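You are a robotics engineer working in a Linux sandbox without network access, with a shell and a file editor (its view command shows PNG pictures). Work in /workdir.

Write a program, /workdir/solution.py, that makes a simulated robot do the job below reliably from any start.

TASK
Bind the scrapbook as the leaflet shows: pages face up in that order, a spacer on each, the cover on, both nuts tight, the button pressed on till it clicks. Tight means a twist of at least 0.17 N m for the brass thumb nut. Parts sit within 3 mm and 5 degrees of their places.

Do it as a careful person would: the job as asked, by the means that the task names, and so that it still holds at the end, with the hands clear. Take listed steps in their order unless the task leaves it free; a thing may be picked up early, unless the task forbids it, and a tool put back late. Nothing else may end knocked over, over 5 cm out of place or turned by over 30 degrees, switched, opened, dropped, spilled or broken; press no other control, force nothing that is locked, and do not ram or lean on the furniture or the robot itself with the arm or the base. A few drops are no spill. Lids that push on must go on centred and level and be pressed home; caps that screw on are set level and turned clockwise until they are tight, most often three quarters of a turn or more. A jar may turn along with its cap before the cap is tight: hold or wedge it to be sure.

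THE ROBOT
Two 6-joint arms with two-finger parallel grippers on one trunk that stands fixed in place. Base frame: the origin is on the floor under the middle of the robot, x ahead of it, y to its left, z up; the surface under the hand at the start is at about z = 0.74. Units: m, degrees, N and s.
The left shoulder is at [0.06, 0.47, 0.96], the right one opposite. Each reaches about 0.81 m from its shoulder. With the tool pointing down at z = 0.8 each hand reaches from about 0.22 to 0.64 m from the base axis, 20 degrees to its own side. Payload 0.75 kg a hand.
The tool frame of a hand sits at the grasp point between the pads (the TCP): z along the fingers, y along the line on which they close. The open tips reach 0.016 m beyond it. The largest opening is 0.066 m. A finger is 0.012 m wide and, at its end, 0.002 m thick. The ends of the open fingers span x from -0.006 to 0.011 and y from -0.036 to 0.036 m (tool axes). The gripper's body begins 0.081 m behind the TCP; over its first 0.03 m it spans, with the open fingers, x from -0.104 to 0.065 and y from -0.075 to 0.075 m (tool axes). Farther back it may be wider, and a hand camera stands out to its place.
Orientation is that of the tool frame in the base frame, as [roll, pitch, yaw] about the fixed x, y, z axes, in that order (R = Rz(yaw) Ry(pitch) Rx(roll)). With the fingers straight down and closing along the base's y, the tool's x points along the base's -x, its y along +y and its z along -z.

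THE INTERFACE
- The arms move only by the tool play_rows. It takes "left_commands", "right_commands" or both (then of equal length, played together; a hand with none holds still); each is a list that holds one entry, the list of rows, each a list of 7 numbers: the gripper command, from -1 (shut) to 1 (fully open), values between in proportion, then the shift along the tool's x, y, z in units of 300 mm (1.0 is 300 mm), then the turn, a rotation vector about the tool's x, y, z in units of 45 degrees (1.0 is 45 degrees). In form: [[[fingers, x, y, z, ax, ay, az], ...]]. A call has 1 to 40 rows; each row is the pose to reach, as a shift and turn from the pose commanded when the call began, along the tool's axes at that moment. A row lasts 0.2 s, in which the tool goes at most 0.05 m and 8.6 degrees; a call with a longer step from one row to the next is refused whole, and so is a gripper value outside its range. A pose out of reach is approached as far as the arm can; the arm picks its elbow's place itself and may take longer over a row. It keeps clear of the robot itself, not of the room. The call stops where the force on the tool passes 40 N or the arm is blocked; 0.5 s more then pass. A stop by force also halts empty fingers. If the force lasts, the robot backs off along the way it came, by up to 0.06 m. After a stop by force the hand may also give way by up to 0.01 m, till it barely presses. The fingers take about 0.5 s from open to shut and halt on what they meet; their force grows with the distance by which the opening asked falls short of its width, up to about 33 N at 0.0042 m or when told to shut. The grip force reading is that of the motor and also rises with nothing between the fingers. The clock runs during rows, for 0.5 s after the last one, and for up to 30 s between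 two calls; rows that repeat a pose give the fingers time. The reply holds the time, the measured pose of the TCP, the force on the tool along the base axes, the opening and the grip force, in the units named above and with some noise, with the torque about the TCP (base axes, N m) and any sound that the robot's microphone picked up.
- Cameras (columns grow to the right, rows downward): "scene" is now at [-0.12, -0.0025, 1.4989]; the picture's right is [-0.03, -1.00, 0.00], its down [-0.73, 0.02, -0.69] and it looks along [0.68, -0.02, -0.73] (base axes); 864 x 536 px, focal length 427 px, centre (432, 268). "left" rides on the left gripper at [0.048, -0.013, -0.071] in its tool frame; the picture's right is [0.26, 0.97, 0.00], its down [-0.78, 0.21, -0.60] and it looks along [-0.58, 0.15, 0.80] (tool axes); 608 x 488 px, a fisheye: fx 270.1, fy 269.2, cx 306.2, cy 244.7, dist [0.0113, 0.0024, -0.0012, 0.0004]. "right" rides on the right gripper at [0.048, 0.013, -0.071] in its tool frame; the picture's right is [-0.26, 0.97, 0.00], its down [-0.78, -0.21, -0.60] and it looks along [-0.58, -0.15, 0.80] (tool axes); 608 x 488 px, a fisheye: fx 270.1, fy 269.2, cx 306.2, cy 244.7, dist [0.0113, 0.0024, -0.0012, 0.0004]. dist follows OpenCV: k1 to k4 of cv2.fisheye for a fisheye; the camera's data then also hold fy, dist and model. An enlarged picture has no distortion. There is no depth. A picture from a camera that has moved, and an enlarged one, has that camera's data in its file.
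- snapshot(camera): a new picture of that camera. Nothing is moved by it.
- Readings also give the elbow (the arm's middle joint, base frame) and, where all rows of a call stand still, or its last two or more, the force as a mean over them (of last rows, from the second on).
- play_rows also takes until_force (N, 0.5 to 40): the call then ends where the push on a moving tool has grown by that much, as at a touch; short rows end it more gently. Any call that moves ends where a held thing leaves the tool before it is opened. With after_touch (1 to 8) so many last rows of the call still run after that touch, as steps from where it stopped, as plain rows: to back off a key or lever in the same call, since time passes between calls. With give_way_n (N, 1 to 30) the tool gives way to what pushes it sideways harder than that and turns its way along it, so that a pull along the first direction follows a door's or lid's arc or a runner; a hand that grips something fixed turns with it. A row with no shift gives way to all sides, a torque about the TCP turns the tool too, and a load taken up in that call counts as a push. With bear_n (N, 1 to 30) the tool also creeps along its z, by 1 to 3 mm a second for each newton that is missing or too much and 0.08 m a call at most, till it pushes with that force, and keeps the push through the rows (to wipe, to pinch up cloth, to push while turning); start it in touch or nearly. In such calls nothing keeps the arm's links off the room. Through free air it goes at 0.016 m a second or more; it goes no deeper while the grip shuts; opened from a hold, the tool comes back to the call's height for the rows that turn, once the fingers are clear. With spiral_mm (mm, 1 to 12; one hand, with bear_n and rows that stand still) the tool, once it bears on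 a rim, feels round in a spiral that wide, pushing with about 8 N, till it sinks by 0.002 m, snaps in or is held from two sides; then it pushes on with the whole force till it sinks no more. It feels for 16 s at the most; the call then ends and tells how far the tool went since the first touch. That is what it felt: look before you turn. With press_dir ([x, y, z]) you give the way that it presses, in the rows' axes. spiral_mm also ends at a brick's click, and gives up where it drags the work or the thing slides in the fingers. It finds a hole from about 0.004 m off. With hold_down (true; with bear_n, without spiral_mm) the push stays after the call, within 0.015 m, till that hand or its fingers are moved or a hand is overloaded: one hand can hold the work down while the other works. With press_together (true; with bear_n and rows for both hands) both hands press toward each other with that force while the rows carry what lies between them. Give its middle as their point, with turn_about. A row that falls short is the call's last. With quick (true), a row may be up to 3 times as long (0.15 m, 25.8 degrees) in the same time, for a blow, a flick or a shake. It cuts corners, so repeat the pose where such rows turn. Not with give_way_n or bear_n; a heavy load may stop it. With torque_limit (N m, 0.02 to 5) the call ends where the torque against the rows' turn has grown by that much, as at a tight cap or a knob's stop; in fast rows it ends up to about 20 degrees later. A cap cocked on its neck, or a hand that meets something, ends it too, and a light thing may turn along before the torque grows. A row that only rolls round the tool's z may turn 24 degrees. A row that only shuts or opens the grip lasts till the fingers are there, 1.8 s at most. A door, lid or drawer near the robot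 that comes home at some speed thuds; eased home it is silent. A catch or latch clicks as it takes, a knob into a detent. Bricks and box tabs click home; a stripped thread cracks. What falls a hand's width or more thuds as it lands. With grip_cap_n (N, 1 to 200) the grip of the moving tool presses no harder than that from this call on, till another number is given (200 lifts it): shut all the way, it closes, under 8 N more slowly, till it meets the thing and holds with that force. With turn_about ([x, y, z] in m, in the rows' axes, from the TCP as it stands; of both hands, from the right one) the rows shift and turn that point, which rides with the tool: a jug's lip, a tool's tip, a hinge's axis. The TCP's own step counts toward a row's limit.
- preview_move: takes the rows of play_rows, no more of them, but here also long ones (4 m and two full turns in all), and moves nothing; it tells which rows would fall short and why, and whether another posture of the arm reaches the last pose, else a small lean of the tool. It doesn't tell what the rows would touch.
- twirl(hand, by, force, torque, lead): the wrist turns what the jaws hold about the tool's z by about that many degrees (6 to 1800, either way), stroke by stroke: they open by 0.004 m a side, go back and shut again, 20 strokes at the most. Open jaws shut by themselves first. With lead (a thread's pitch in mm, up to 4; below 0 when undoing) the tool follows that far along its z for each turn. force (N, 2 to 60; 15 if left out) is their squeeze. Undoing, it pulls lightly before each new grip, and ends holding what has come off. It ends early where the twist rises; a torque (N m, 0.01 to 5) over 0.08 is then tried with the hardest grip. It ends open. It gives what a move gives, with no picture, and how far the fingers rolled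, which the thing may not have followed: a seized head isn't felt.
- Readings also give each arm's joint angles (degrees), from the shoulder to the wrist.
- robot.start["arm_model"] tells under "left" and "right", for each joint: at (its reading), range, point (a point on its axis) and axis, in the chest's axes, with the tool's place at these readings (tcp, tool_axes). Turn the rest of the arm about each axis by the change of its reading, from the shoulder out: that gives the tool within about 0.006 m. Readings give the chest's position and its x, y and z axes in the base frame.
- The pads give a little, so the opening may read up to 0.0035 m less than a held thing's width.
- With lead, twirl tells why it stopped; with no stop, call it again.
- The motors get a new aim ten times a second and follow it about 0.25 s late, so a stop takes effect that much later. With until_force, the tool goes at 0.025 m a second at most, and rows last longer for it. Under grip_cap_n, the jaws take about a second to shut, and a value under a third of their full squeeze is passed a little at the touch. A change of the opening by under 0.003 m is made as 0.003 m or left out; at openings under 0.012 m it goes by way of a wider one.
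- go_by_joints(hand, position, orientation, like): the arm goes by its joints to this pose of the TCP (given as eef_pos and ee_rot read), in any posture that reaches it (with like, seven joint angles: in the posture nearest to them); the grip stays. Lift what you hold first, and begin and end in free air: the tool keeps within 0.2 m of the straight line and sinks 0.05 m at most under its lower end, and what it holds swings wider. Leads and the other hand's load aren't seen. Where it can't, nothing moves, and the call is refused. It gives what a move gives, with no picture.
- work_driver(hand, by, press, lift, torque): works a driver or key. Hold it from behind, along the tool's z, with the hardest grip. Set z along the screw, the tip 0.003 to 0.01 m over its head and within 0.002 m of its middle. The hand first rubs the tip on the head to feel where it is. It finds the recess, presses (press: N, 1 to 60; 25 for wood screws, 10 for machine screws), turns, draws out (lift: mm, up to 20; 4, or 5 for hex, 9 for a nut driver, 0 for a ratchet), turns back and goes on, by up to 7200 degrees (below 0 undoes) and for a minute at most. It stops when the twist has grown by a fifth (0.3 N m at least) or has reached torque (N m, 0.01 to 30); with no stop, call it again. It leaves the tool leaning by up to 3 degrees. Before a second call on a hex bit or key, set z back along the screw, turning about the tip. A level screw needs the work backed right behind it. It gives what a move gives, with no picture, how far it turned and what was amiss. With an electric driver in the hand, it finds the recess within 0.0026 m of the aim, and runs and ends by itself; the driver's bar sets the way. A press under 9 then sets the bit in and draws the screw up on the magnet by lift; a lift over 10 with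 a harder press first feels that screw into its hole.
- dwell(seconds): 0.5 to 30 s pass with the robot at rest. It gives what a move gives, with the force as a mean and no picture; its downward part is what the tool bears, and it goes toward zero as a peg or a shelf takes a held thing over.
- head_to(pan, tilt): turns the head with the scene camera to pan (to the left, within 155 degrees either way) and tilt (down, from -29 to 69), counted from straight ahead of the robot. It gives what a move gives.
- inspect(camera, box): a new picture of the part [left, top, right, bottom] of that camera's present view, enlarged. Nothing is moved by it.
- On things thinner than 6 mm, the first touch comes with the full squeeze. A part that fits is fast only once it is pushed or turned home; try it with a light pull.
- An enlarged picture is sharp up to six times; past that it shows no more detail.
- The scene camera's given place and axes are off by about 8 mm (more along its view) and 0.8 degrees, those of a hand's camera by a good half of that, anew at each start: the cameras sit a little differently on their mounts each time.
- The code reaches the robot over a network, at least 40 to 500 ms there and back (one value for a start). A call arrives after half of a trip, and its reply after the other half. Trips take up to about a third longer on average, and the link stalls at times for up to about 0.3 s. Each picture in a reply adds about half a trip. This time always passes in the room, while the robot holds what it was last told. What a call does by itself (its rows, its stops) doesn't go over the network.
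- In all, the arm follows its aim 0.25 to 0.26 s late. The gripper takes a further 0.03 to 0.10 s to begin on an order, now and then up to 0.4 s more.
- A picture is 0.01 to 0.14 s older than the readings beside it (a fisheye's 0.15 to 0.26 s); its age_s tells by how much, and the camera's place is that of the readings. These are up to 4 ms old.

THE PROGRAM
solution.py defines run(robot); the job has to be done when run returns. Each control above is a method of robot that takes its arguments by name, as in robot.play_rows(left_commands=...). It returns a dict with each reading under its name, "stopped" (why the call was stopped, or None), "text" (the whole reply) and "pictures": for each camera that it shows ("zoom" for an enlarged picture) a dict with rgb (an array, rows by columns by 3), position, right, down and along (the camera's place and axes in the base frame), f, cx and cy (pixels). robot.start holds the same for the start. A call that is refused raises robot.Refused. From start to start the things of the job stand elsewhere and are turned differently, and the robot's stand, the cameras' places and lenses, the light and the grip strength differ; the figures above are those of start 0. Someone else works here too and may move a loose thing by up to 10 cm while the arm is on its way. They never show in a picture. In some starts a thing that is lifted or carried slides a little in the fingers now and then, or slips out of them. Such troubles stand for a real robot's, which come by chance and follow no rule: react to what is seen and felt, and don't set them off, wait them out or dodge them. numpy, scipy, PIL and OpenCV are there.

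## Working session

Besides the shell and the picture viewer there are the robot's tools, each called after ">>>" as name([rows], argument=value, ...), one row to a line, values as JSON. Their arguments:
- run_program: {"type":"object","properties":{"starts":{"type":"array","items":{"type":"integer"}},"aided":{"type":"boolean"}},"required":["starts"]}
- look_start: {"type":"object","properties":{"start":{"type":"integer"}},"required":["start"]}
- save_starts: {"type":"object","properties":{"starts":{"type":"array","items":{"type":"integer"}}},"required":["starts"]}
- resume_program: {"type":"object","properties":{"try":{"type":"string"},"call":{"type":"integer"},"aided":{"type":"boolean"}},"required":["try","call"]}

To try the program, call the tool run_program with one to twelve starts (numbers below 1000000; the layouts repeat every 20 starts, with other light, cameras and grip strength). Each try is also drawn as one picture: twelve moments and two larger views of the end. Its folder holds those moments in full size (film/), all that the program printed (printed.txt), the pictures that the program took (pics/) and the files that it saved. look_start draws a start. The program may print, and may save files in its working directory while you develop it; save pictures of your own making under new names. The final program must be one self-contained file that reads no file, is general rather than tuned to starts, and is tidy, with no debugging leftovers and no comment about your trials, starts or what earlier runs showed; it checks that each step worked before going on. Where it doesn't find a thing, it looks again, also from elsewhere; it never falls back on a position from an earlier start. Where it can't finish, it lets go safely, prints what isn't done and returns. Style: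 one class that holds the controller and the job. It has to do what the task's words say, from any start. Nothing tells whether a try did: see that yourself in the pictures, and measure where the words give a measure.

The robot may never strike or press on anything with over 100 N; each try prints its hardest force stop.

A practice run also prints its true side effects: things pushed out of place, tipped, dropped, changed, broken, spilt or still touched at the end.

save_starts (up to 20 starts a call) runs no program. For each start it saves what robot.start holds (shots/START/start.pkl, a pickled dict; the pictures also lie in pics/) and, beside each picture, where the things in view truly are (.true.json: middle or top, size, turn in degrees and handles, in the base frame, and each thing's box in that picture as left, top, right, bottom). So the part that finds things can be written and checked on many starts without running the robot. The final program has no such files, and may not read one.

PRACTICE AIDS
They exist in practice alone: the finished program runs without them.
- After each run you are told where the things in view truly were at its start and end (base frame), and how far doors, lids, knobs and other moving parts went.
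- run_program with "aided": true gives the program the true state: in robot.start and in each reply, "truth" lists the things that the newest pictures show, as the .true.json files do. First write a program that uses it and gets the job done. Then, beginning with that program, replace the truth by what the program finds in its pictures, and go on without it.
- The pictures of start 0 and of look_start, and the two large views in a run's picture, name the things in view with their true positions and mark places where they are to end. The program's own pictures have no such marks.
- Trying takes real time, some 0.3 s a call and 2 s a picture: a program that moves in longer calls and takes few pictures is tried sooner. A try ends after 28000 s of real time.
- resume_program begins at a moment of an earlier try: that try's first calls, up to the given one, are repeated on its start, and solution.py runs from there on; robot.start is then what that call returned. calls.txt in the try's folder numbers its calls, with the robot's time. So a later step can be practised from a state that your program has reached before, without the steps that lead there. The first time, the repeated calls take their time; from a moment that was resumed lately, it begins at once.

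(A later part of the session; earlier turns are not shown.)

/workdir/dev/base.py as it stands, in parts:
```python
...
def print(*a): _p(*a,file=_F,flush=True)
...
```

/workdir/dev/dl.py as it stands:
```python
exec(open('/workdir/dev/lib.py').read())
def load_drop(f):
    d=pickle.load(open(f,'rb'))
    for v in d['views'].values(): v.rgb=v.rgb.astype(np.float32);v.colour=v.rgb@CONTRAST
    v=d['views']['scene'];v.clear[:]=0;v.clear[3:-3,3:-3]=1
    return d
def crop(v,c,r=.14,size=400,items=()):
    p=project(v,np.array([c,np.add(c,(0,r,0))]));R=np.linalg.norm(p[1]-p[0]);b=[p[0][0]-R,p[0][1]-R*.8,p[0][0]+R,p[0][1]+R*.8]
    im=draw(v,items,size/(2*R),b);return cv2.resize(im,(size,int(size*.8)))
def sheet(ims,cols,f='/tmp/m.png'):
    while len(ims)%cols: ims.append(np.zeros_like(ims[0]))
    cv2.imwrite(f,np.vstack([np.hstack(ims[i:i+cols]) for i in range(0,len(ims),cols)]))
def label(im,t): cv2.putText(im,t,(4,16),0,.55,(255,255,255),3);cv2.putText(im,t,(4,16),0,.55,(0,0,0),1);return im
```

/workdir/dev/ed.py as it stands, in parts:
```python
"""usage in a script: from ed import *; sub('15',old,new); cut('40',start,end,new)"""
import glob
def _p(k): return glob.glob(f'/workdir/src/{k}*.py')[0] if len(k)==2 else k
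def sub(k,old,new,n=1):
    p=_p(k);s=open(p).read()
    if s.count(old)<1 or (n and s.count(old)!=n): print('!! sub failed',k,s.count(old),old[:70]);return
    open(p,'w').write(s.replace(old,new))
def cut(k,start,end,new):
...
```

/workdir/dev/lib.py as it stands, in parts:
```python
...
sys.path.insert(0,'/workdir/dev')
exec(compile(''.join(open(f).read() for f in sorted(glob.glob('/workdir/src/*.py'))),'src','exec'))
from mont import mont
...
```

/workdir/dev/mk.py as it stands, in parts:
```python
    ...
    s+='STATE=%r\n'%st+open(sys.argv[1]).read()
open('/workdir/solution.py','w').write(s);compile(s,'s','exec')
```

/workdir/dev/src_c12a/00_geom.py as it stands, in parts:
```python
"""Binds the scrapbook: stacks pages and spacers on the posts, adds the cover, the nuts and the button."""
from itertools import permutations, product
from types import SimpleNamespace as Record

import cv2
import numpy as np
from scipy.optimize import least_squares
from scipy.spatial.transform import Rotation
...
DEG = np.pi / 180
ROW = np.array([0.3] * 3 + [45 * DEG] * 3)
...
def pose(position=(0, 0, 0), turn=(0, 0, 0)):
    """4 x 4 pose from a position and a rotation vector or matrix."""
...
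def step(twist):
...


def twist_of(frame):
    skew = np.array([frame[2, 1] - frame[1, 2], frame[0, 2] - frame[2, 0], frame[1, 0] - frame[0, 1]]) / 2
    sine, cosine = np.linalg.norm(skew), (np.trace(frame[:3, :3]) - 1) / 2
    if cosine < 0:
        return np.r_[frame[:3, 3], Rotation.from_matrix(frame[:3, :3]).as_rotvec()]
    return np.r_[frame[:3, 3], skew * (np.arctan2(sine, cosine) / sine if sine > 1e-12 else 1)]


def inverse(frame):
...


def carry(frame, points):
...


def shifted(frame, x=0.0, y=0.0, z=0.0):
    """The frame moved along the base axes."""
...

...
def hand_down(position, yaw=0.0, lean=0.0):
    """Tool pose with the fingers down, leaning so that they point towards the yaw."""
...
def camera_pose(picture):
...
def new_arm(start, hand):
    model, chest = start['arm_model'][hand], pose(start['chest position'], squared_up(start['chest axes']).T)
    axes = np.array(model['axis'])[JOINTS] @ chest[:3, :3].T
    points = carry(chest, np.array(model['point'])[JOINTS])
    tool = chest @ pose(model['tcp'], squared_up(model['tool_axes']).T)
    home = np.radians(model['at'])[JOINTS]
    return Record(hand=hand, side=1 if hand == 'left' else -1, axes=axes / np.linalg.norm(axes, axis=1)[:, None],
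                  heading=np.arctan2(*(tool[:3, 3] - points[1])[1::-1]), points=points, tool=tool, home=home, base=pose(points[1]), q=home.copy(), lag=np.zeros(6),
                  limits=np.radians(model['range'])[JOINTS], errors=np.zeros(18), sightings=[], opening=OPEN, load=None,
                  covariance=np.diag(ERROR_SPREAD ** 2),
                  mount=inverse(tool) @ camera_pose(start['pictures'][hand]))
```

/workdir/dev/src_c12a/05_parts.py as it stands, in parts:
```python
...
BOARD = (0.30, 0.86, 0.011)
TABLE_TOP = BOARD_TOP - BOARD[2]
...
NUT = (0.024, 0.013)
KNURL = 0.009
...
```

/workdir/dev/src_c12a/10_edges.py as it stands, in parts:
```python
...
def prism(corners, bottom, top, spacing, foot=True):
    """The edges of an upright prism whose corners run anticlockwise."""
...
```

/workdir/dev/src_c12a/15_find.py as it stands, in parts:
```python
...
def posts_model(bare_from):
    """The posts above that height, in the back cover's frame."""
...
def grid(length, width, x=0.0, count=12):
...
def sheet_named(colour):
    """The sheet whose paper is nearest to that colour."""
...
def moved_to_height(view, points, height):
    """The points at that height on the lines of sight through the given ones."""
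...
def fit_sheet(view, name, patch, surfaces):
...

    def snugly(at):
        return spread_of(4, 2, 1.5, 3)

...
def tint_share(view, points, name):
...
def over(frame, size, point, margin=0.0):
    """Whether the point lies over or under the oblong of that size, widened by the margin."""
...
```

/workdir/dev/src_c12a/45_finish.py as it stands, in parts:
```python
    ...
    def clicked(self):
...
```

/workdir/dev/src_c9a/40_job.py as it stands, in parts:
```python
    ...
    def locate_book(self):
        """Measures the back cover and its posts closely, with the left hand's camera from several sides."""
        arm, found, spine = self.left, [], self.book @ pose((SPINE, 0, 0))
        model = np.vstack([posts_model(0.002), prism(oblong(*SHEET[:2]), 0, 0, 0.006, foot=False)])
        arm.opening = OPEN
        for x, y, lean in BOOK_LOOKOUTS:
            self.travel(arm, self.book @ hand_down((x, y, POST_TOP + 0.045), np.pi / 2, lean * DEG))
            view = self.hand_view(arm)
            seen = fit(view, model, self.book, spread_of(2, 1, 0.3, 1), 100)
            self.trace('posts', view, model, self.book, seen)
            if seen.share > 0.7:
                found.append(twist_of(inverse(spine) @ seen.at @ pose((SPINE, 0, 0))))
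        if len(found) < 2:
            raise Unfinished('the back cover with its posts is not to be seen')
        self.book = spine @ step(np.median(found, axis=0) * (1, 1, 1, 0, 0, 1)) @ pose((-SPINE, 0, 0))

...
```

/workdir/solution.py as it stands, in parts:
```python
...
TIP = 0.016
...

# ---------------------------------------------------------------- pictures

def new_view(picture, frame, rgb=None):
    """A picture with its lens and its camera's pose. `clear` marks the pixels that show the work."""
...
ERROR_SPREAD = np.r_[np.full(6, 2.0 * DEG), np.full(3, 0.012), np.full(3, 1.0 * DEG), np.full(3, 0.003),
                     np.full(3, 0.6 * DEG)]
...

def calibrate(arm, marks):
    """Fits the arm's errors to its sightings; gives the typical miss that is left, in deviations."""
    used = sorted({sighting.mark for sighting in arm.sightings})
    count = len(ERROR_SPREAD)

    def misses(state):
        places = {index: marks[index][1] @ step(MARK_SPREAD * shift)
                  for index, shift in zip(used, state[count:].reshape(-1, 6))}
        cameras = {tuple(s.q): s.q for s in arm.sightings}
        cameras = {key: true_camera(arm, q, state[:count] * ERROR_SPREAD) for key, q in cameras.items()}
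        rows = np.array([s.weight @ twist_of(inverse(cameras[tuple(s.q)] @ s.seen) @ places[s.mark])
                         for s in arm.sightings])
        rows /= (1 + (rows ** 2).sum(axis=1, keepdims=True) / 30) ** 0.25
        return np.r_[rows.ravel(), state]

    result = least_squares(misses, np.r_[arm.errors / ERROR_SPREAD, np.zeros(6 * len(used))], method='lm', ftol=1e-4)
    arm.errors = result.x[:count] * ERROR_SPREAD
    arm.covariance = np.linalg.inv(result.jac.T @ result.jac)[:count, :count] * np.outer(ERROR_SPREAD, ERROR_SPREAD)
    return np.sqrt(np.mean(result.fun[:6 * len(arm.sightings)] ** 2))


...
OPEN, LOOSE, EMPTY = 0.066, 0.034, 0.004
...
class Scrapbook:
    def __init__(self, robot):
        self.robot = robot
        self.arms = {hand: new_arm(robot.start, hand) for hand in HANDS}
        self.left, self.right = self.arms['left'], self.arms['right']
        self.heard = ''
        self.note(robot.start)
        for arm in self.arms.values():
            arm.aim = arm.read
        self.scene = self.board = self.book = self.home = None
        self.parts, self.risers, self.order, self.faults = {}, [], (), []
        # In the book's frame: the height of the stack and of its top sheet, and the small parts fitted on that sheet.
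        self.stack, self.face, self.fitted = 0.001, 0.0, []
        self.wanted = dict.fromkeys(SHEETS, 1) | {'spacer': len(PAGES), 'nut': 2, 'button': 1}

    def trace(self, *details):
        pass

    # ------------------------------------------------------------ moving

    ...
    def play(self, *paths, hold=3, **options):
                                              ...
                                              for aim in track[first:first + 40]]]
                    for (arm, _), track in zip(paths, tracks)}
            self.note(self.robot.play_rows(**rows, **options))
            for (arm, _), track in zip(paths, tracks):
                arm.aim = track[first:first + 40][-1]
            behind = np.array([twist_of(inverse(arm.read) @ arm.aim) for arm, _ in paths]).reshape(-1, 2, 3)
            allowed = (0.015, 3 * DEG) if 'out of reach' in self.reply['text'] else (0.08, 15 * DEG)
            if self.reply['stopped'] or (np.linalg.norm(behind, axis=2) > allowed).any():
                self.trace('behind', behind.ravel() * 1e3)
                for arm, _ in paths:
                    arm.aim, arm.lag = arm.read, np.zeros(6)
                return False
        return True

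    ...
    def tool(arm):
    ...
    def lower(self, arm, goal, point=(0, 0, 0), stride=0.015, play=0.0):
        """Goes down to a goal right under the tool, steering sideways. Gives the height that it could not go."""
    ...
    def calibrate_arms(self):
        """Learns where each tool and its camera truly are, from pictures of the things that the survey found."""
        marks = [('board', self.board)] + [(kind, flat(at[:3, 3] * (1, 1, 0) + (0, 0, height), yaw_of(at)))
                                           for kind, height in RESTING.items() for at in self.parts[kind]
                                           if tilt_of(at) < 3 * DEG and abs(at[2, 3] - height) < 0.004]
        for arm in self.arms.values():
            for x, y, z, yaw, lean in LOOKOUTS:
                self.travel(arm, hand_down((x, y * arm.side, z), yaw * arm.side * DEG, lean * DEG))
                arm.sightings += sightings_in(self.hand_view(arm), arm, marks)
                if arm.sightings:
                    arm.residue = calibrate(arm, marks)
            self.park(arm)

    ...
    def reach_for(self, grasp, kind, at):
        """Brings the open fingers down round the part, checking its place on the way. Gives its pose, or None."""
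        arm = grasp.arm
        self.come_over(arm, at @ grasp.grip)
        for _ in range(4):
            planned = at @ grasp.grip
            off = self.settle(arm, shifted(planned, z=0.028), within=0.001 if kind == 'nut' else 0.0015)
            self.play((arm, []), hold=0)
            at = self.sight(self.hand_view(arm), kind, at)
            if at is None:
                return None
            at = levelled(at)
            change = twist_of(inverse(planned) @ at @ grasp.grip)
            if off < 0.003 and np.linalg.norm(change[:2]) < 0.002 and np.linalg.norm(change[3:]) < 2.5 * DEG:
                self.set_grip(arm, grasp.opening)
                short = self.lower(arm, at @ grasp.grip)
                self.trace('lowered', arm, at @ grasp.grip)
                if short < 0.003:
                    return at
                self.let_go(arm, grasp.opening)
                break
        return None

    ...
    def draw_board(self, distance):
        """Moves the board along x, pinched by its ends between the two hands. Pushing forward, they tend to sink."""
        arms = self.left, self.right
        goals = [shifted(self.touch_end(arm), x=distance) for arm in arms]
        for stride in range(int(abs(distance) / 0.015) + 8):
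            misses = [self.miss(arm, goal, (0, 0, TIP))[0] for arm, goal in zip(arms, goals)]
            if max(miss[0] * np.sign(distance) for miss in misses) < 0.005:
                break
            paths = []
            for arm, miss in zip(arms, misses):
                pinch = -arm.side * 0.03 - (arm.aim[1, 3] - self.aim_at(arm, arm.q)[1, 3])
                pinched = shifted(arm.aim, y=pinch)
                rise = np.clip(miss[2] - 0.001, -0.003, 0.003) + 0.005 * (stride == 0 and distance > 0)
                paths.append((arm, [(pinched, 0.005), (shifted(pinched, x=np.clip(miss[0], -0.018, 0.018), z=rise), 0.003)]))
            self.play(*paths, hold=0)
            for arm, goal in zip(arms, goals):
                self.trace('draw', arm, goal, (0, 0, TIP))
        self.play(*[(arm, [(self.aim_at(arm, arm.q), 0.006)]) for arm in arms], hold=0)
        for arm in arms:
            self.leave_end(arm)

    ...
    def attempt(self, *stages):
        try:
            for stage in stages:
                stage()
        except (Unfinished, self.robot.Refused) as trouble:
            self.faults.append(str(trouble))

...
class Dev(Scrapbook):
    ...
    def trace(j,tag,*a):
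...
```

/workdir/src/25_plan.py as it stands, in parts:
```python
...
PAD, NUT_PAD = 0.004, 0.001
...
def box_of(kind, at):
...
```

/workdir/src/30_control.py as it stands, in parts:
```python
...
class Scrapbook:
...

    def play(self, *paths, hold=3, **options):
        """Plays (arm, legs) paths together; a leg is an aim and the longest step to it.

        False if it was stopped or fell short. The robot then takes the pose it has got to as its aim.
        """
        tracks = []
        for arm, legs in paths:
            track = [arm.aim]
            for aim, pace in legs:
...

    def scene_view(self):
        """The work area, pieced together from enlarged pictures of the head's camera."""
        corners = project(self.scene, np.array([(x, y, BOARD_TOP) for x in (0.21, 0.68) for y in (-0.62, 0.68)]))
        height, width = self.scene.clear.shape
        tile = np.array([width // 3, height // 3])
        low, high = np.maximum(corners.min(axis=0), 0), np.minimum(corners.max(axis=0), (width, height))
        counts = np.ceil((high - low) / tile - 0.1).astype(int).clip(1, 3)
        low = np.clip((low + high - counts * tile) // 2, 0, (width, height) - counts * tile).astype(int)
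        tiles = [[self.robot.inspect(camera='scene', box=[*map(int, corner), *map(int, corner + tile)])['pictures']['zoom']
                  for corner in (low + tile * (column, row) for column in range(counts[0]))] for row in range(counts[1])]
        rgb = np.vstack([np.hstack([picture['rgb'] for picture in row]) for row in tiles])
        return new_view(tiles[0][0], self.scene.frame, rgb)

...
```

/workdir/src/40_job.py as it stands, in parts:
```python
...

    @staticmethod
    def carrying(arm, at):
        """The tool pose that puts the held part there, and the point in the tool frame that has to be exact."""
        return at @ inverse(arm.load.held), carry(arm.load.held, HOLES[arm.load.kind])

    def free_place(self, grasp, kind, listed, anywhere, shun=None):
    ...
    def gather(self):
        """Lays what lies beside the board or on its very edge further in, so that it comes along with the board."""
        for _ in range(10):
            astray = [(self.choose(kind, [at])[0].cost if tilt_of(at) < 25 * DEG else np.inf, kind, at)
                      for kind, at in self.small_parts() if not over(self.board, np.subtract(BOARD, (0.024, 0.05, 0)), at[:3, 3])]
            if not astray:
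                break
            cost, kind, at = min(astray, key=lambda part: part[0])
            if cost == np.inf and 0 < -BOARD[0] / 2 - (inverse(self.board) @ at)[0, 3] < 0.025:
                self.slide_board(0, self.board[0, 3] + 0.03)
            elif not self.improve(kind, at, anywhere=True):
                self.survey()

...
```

```bash
cd /workdir; PYTHONPATH=dev python3 - <<'E'
from ed import *
sub('00','''"""Binds the scrapbook: stacks pages and spacers on the posts, adds the cover, the nuts and the button."""
''','''"""Binds the scrapbook: stacks pages and spacers on the posts, adds the cover, the nuts and the button.

Things are found by fitting models of their edges to the pictures, and each arm is first calibrated against them.
The board is slid to where the left hand reaches the posts from straight above, and back at the end.
The right hand passes over what lies out of the left one's reach. A part that is lost is sought and fetched again.
"""
''')
cut('00','''    return Record(hand=hand, side''','''

# ---------------------------------------------------------------- pictures''' if 0 else None,'''    return Record(hand=hand, side=1 if hand == 'left' else -1, axes=axes / np.linalg.norm(axes, axis=1)[:, None],
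                  points=points, tool=tool, home=home, base=pose(points[1]),
                  heading=np.arctan2(*(tool[:3, 3] - points[1])[1::-1]),
                  mount=inverse(tool) @ camera_pose(start['pictures'][hand]),
                  errors=np.zeros(18), covariance=np.diag(ERROR_SPREAD ** 2), sightings=[],
                  q=home.copy(), lag=np.zeros(6), opening=OPEN, load=None)
''')
sub('20','''    """Fits the arm's errors to its sightings; gives the typical miss that is left, in deviations."""''','''    """Fits the arm's errors, and with them the places of the marks, to its sightings."""''')
sub('20','''    return np.sqrt(np.mean(result.fun[:6 * len(arm.sightings)] ** 2))
''','')
sub('30','''                    arm.residue = calibrate(arm, marks)''','''                    calibrate(arm, marks)''')
sub('45','''        except (Unfinished, self.robot.Refused) as trouble:
            self.faults.append(str(trouble))''','''        except Exception as trouble:
            self.faults.append(str(trouble))''')
sub('40','''            for arm, goal in zip(arms, goals):
                self.trace('draw', arm, goal, (0, 0, TIP))
''','''            self.trace('draw', arms[0], goals[0], (0, 0, TIP))
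''')
sub('40','''                short = self.lower(arm, at @ grasp.grip)
                self.trace('lowered', arm, at @ grasp.grip)
                if short < 0.003:
                    return at
                break
''','''                if self.lower(arm, at @ grasp.grip) < 0.003:
                    self.trace('lowered', arm, at @ grasp.grip)
                    return at
                self.trace('lowered', arm, at @ grasp.grip)
                break
''')
E
cat > dev/final.py <<'E'
"""writes the final form: final.py [path]"""
import glob,re,ast,sys,builtins
s=''.join(open(f).read() for f in sorted(glob.glob('/workdir/src/*.py')))
s=s.replace('    def trace(self, *details):\n        pass\n\n','')
s=''.join(l for l in s.splitlines(True) if not l.lstrip().startswith('self.trace('))
assert 'trace(' not in s.replace('np.trace(','')
tree=ast.parse(s);open(sys.argv[1] if sys.argv[1:] else '/workdir/solution.py','w').write(s)
words=re.findall(r'\w+',s)
for n in ast.walk(tree):
    if isinstance(n,ast.FunctionDef):
        if words.count(n.name)<2 and n.name not in('run','__init__'): print('unused def',n.name)
        st={x.id for x in ast.walk(n) if isinstance(x,ast.Name) and isinstance(x.ctx,ast.Store)}|{a.arg for a in n.args.args}
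        ld={x.id for x in ast.walk(n) if isinstance(x,ast.Name) and isinstance(x.ctx,ast.Load)}
        if st-ld-{'_','self'}: print('unused in',n.name,st-ld-{'_','self'})
for n in tree.body:
    if isinstance(n,ast.Assign):
        for x in ast.walk(n.targets[0]):
            if isinstance(x,ast.Name) and words.count(x.id)<2: print('unused',x.id)
L=s.splitlines();print(len(L),'lines; longest',max(map(len,L)),'; over 130:',[i+1 for i,l in enumerate(L) if len(l)>130])
E
python3 dev/final.py; tail -8 src/00_geom.py; grep -n "#" solution.py | grep -v "\-\-\-\-\-" | cut -c1-150
```

```text
unused in snugly {'at'}
1910 lines; longest 140 ; over 130: [627, 747, 1227, 1262, 1432, 1442, 1464, 1497, 1630, 1761]
    tool = chest @ pose(model['tcp'], squared_up(model['tool_axes']).T)
    home = np.radians(model['at'])[JOINTS]
    return Record(hand=hand, side=1 if hand == 'left' else -1, axes=axes / np.linalg.norm(axes, axis=1)[:, None],
                  points=points, tool=tool, home=home, base=pose(points[1]),
                  heading=np.arctan2(*(tool[:3, 3] - points[1])[1::-1]),
                  mount=inverse(tool) @ camera_pose(start['pictures'][hand]),
                  errors=np.zeros(18), covariance=np.diag(ERROR_SPREAD ** 2), sightings=[],
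                  q=home.copy(), lag=np.zeros(6), opening=OPEN, load=None)
170:# Slices of a finger: height over the tip, back and front (tool x), thickness.
173:# Edges are sought in brightness and two colour differences; weaker ones than FAINT count little.
177:# Heights are counted from the project board, whose top is set to BOARD_TOP.
187:# In a sheet's frame, x runs from the spine to the fore edge and the origin is in the middle of its face.
189:# Up to there, a page's paper is darker by that much.
197:# Tints: hue, its tolerance, range of saturation, range of brightness.
207:# On the leaflet: the colours of the pages, and where the steps that add a page are, as angles of sight.
213:# The point of each kind of part that has to meet the posts or the stud.
290:# A model has a row for each point on an edge: the point, the edge's direction, the normals of the
291:# two faces that meet there and, for the outline of a round side, its offset from the axis.
853:# What it costs to lay a part down and take it anew, beside the costs of grasps.
857:# Sheets are taken by their raised decoration: its middle, its width and the turn of its flats.
861:# The box round each kind of part: its size and the height of its middle in the part's frame.
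865:# For each lean of the tool on a round part, the tilt at which it can be laid down: an upset one is turned by quarters.
868:# The robot's own stand, the pegs on the board, the two risers under a sheet and the rails round the book.
873:# Where on the board the rails hold the back cover.
875:# Where both hands reach the board best, and how far from a spot a part is no longer in the way.
1014:# Openings: the widest, one that is clear of a nut, and one under which the hand is empty.
1016:# The height at which the hands cross the board, and how far over a goal they arrive.
1018:# What is seen beyond this x is a picture on the leaflet.
1021:# The board's middle during the work (x from the shoulders on), and how far it may be drawn towards the robot for that.
1023:# Where the hands look at the board from to calibrate: x, y (to the hand's own side), z, yaw and lean.
1027:# Where the hands look for a lost part from: x, y (to the hand's own side), z and lean.
1029:# Where the left hand looks at the book from: x and y in the book's frame, and lean.
1031:# Half a stroke of the wrist on a nut, the twist aimed at and the least that counts as tight.
1033:# How far above its seat a part stays that has yet to be screwed or pressed on.
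1035:# How far the fingers reach down a nut's side, and by how much the joints' friction holds a lowered tool above its aim.
1037:# Jaws that slip on the knurl get their full hold once in so many steps.
1053:        # In the book's frame: the height of the stack and of its top sheet, and the small parts fitted on that sheet.
1056:        # The room that a grasp must have to spare. It grows while the hand meets something on its way down.grep: warning: stray \ before -
grep: warning: stray \ before -
grep: warning: stray \ before -
grep: warning: stray \ before -
```

```bash
cd /workdir; awk 'length>126 {print FILENAME":"FNR": "$0}' src/*.py | grep -v "self.trace"
```

```text
src/15_find.py:70:     """Outline, middle, yaw of the long side and elongation of each patch of a plan's mask with an area (mm2) in that range."""
src/15_find.py:178:     return sheet_named(colour) == kind and (kind == 'cover' or colour.min() < 0.69 * colour.max() or colour[0] > 1.3 * colour[1])
src/15_find.py:222:         fits = [fit(view, MODELS[name], at, spread(at), tries) for guess in guesses for at in (guess, guess @ flat((0, 0, 0), np.pi))]
src/15_find.py:252:     fits = [fit_sheet(view, name, patch, surfaces) for name in SHEETS for patch in tinted_patches(plan, name, 4000, 24000, 3, 6)]
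src/15_find.py:280:     return max((frame[2, 3] for frame, size in surfaces if over(frame, size, moved_to_height(view, point, frame[2, 3] + height))),
src/15_find.py:342:                     other.share = other.share * tint_share(view, carry(other.at, grid(0.012, 0.012) - (0, 0, 0.005)), kind) ** 0.5 - 0.15
src/15_find.py:357:     punched = [moved_to_height(view, carry(at, (SPINE, y, 0)), PLAN_HEIGHT) for at in sheets for y in (-HOLE_OFFSET, HOLE_OFFSET)]
src/25_plan.py:16:     'spacer': (SPACER, 0), 'nut': ((0.021, 0.021, NUT[1]), -NUT[1] / 2), 'button': ((0.023, 0.023, BUTTON[1]), -BUTTON[1] / 2)}
src/25_plan.py:60:                for across in (0, 0.5, 1) for out in (0, 0.25, 0.5, 0.75, 1) for side in (-1, 1) if across != 0.5 or out in (0, 1)]
src/25_plan.py:135:     return [(hand_down((0, 0, -KNURL / 2), yaw * DEG, lean * DEG) @ pose((-PAD, 0, (0.001 if abs(lean) > 130 else 0.004) - TIP)),
src/30_control.py:82:             rows = {arm.hand + '_commands': [[[2 * arm.opening / OPEN - 1, *map(float, twist_of(inverse(arm.aim) @ aim) / ROW)]
src/30_control.py:223:         return any(np.linalg.norm(moved_to_height(view, box_of(kind, at)[0][:3, 3], middle[2]) - middle) < 0.012 for middle in middles)
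src/30_control.py:259:             picture = self.robot.inspect(camera='scene', box=[*map(int, corner), *map(int, corner + size // 3)])['pictures']['zoom']
src/40_job.py:159:         setting = min((price + 2 * strain(self.left, seat @ grip) for grip, price in grasps(kind, True) for seat in seats), default=0)
src/40_job.py:170:         grasp = min((best_grasp(arm, 'spacer', above, self.boxes(but=at)) for arm in self.arms.values()), key=lambda grasp: grasp.cost)
src/40_job.py:193:                     path = np.array([ahead @ hand_down((x - size[0] / 2, 0, 0), side * np.pi / 2, lean * DEG) @ pose((-PAD, 0, -TIP))
src/40_job.py:227:         moves += [(name, other, True, spot) for distance, name, other in sorted(others, key=lambda other: other[0]) if distance < ROOM]
src/40_job.py:268:         tools = [self.board @ hand_down((x, arm.side * (BOARD[1] / 2 + gap), 0.005 - BOARD[2]), -arm.side * np.pi / 2, 10 * DEG)
src/40_job.py:337:                       for kind, at in self.small_parts() if not over(self.board, np.subtract(BOARD, (0.024, 0.05, 0)), at[:3, 3])]
src/40_job.py:351:         model = np.vstack([posts_model(self.stack + 0.001), prism(oblong(*SHEET[:2]), self.face, self.face, 0.006, foot=False)])
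src/40_job.py:364:         return self.book @ posts @ step(np.median(found, axis=0) * (1, 1, 1, 0, 0, 1)) @ inverse(posts) if len(found) > 1 else None
src/45_finish.py:31:             rows = [[2 * opening / OPEN - 1, *map(float, np.array([0, 0, push, 0, 0, roll]) / ROW)] for opening, push, roll in forth + back]
src/45_finish.py:109:             if self.clicked() or arm.force[2] > 33 or not self.play((arm, [(shifted(arm.aim, *steer, -0.003), 0.003)]), hold=1):
```

```bash
cd /workdir; PYTHONPATH=dev python3 - <<'E'
from ed import *
sub('15','''    """Outline, middle, yaw of the long side and elongation of each patch of a plan's mask with an area (mm2) in that range."""''','''    """Outline, middle, sides and yaw of each patch of a plan's mask with an area (mm2) in that range."""''')
sub('15','''    return sheet_named(colour) == kind and (kind == 'cover' or colour.min() < 0.69 * colour.max() or colour[0] > 1.3 * colour[1])''','''    pale = colour.min() >= 0.69 * colour.max() and colour[0] <= 1.3 * colour[1]
    return sheet_named(colour) == kind and (kind == 'cover' or not pale)''')
sub('15','''spread(at), tries) for guess in guesses for at in''','''spread(at), tries)
                for guess in guesses for at in''')
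sub('15','''    def snugly(at):''','''    def snugly(_):''')
sub('15','''surfaces) for name in SHEETS for patch in tinted''','''surfaces)
            for name in SHEETS for patch in tinted''')
sub('15','''    return max((frame[2, 3] for frame, size in surfaces if over(frame, size, moved_to_height(view, point, frame[2, 3] + height))),
               default=TABLE_TOP)''','''    return max((frame[2, 3] for frame, size in surfaces
                if over(frame, size, moved_to_height(view, point, frame[2, 3] + height))), default=TABLE_TOP)''')
sub('15','''                    other.share = other.share * tint_share(view, carry(other.at, grid(0.012, 0.012) - (0, 0, 0.005)), kind) ** 0.5 - 0.15''','''                    core = carry(other.at, grid(0.012, 0.012) - (0, 0, 0.005))
                    other.share = other.share * tint_share(view, core, kind) ** 0.5 - 0.15''')
sub('15','''PLAN_HEIGHT) for at in sheets for y in''','''PLAN_HEIGHT)
               for at in sheets for y in''')
sub('25','''-NUT[1] / 2), 'button': ((0.023''','''-NUT[1] / 2),
    'button': ((0.023''')
sub('25','''               for across in (0, 0.5, 1) for out in (0, 0.25, 0.5, 0.75, 1) for side in (-1, 1) if across != 0.5 or out in (0, 1)]''','''               for across, out in product((0, 0.5, 1), (0, 0.25, 0.5, 0.75, 1)) for side in (-1, 1)
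               if across != 0.5 or out in (0, 1)]''')
sub('25','''    return [(hand_down((0, 0, -KNURL / 2), yaw * DEG, lean * DEG) @ pose((-PAD, 0, (0.001 if abs(lean) > 130 else 0.004) - TIP)),
             abs(tilt) / 20) for lean''','''    return [(hand_down((0, 0, -KNURL / 2), yaw * DEG, lean * DEG)
             @ pose((-PAD, 0, (0.001 if abs(lean) > 130 else 0.004) - TIP)), abs(tilt) / 20)
            for lean''')
sub('30','''            rows = {arm.hand + '_commands': [[[2 * arm.opening / OPEN - 1, *map(float, twist_of(inverse(arm.aim) @ aim) / ROW)]
                                              for aim in track[first:first + 40]]]''','''            rows = {arm.hand + '_commands': [[self.row(arm.opening, twist_of(inverse(arm.aim) @ aim))
                                              for aim in track[first:first + 40]]]''')
sub('30','''    def play(self, *paths''','''    @staticmethod
    def row(opening, twist):
        return [2 * opening / OPEN - 1, *map(float, np.divide(twist, ROW))]

    def play(self, *paths''')
sub('30','''        return any(np.linalg.norm(moved_to_height(view, box_of(kind, at)[0][:3, 3], middle[2]) - middle) < 0.012 for middle in middles)''','''        seen = box_of(kind, at)[0][:3, 3]
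        return any(np.linalg.norm(moved_to_height(view, seen, middle[2]) - middle) < 0.012 for middle in middles)''')
sub('30','''            picture = self.robot.inspect(camera='scene', box=[*map(int, corner), *map(int, corner + size // 3)])['pictures']['zoom']''','''            picture = self.enlarged(corner, size // 3)''')
sub('30','''        tiles = [[self.robot.inspect(camera='scene', box=[*map(int, corner), *map(int, corner + tile)])['pictures']['zoom']
                  for corner in (low + tile * (column, row) for column in range(counts[0]))] for row in range(counts[1])]''','''        tiles = [[self.enlarged(low + tile * (column, row), tile) for column in range(counts[0])] for row in range(counts[1])]''')
sub('30','''    def scene_view(self):''','''    def enlarged(self, corner, size):
        return self.robot.inspect(camera='scene', box=[*map(int, corner), *map(int, corner + size)])['pictures']['zoom']

    def scene_view(self):''')
sub('40','''seat @ grip) for grip, price in grasps(kind, True) for seat in seats), default=0)''','''seat @ grip)
                       for grip, price in grasps(kind, True) for seat in seats), default=0)''')
sub('40','''for arm in self.arms.values()), key=lambda grasp: grasp.cost)''','''for arm in self.arms.values()),
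                    key=lambda grasp: grasp.cost)''')
sub('40','''                    path = np.array([ahead @ hand_down((x - size[0] / 2, 0, 0), side * np.pi / 2, lean * DEG) @ pose((-PAD, 0, -TIP))
                                     for x in''','''                    path = np.array([ahead @ hand_down((x - size[0] / 2, 0, 0), side * np.pi / 2, lean * DEG)
                                     @ pose((-PAD, 0, -TIP)) for x in''')
sub('40','''        moves += [(name, other, True, spot) for distance''','''        moves += [(name, other, True, spot)
                  for distance''')
sub('40','''        tools = [self.board @ hand_down((x, arm.side * (BOARD[1] / 2 + gap), 0.005 - BOARD[2]), -arm.side * np.pi / 2, 10 * DEG)
                 @ pose((0, 0, -TIP)) for x in''','''        beside = arm.side * (BOARD[1] / 2 + gap)
        tools = [self.board @ hand_down((x, beside, 0.005 - BOARD[2]), -arm.side * np.pi / 2, 10 * DEG) @ pose((0, 0, -TIP))
                 for x in''')
sub('40','''        for _ in range(10):
            astray =''','''        inner = np.subtract(BOARD, (0.024, 0.05, 0))
        for _ in range(10):
            astray =''')
sub('40','''if not over(self.board, np.subtract(BOARD, (0.024, 0.05, 0)), at[:3, 3])]''','''if not over(self.board, inner, at[:3, 3])]''')
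sub('40','''        model = np.vstack([posts_model(self.stack + 0.001), prism(''','''        model = np.vstack([posts_model(self.stack + 0.001),
                           prism(''')
sub('40','''        return self.book @ posts @ step(np.median(found, axis=0) * (1, 1, 1, 0, 0, 1)) @ inverse(posts) if len(found) > 1 else None''','''        if len(found) < 2:
            return None
        return self.book @ posts @ step(np.median(found, axis=0) * (1, 1, 1, 0, 0, 1)) @ inverse(posts)''')
sub('45','''            rows = [[2 * opening / OPEN - 1, *map(float, np.array([0, 0, push, 0, 0, roll]) / ROW)] for opening, push, roll in forth + back]''','''            rows = [self.row(opening, (0, 0, push, 0, 0, roll)) for opening, push, roll in forth + back]''')
sub('45','''            if self.clicked() or arm.force[2] > 33 or not self.play((arm, [(shifted(arm.aim, *steer, -0.003), 0.003)]), hold=1):''','''            deeper = shifted(arm.aim, *steer, -0.003)
            if self.clicked() or arm.force[2] > 33 or not self.play((arm, [(deeper, 0.003)]), hold=1):''')
E
python3 dev/final.py; python3 dev/fake.py 0.03 2 2>&1 | tail -2; python3 dev/v22.py 2>&1 | tail -12
```

```text
1934 lines; longest 126 ; over 130: []
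tighten 349.9052681738834 [   0.     -0.   -249.93   -0.    -99.97   -0.    -99.97 -249.93 -249.93  -99.97  -99.97] sag -3.5061573711607785
['the nuts do not stay tight'] {'green': 0, 'red': 0, 'blue': 0, 'yellow': 0, 'pink': 0, 'cover': 0, 'spacer': 0, 'nut': 0, 'button': 0} 2132
..034_start65  5.2s | spacer [-2  0  4] 27/36 y0
.034_start75  4.8s | spacer [-3  2  5] 26/34 y0
034_start77  5.4s | spacer [ 1  0 -3] 25/19 y0
..............036_start85  4.6s | spacer [-3  0  5] 25/36 y0
.....036_start95  3.4s | spacer [-1  0  2] 28/34 y0
.036_start97  7.0s | spacer [ 2  0 -3] 26/19 y0
..............039_start121  4.1s | spacer [ 5 -5 -7] 0/0 y0
...039_start125  4.1s | spacer [-1  0  1] 27/36 y0
.........041_start135  6.0s | spacer [-3  2  5] 26/34 y0
.041_start137  4.0s | spacer [ 3  1 -4] 15/19 y0
......66
```

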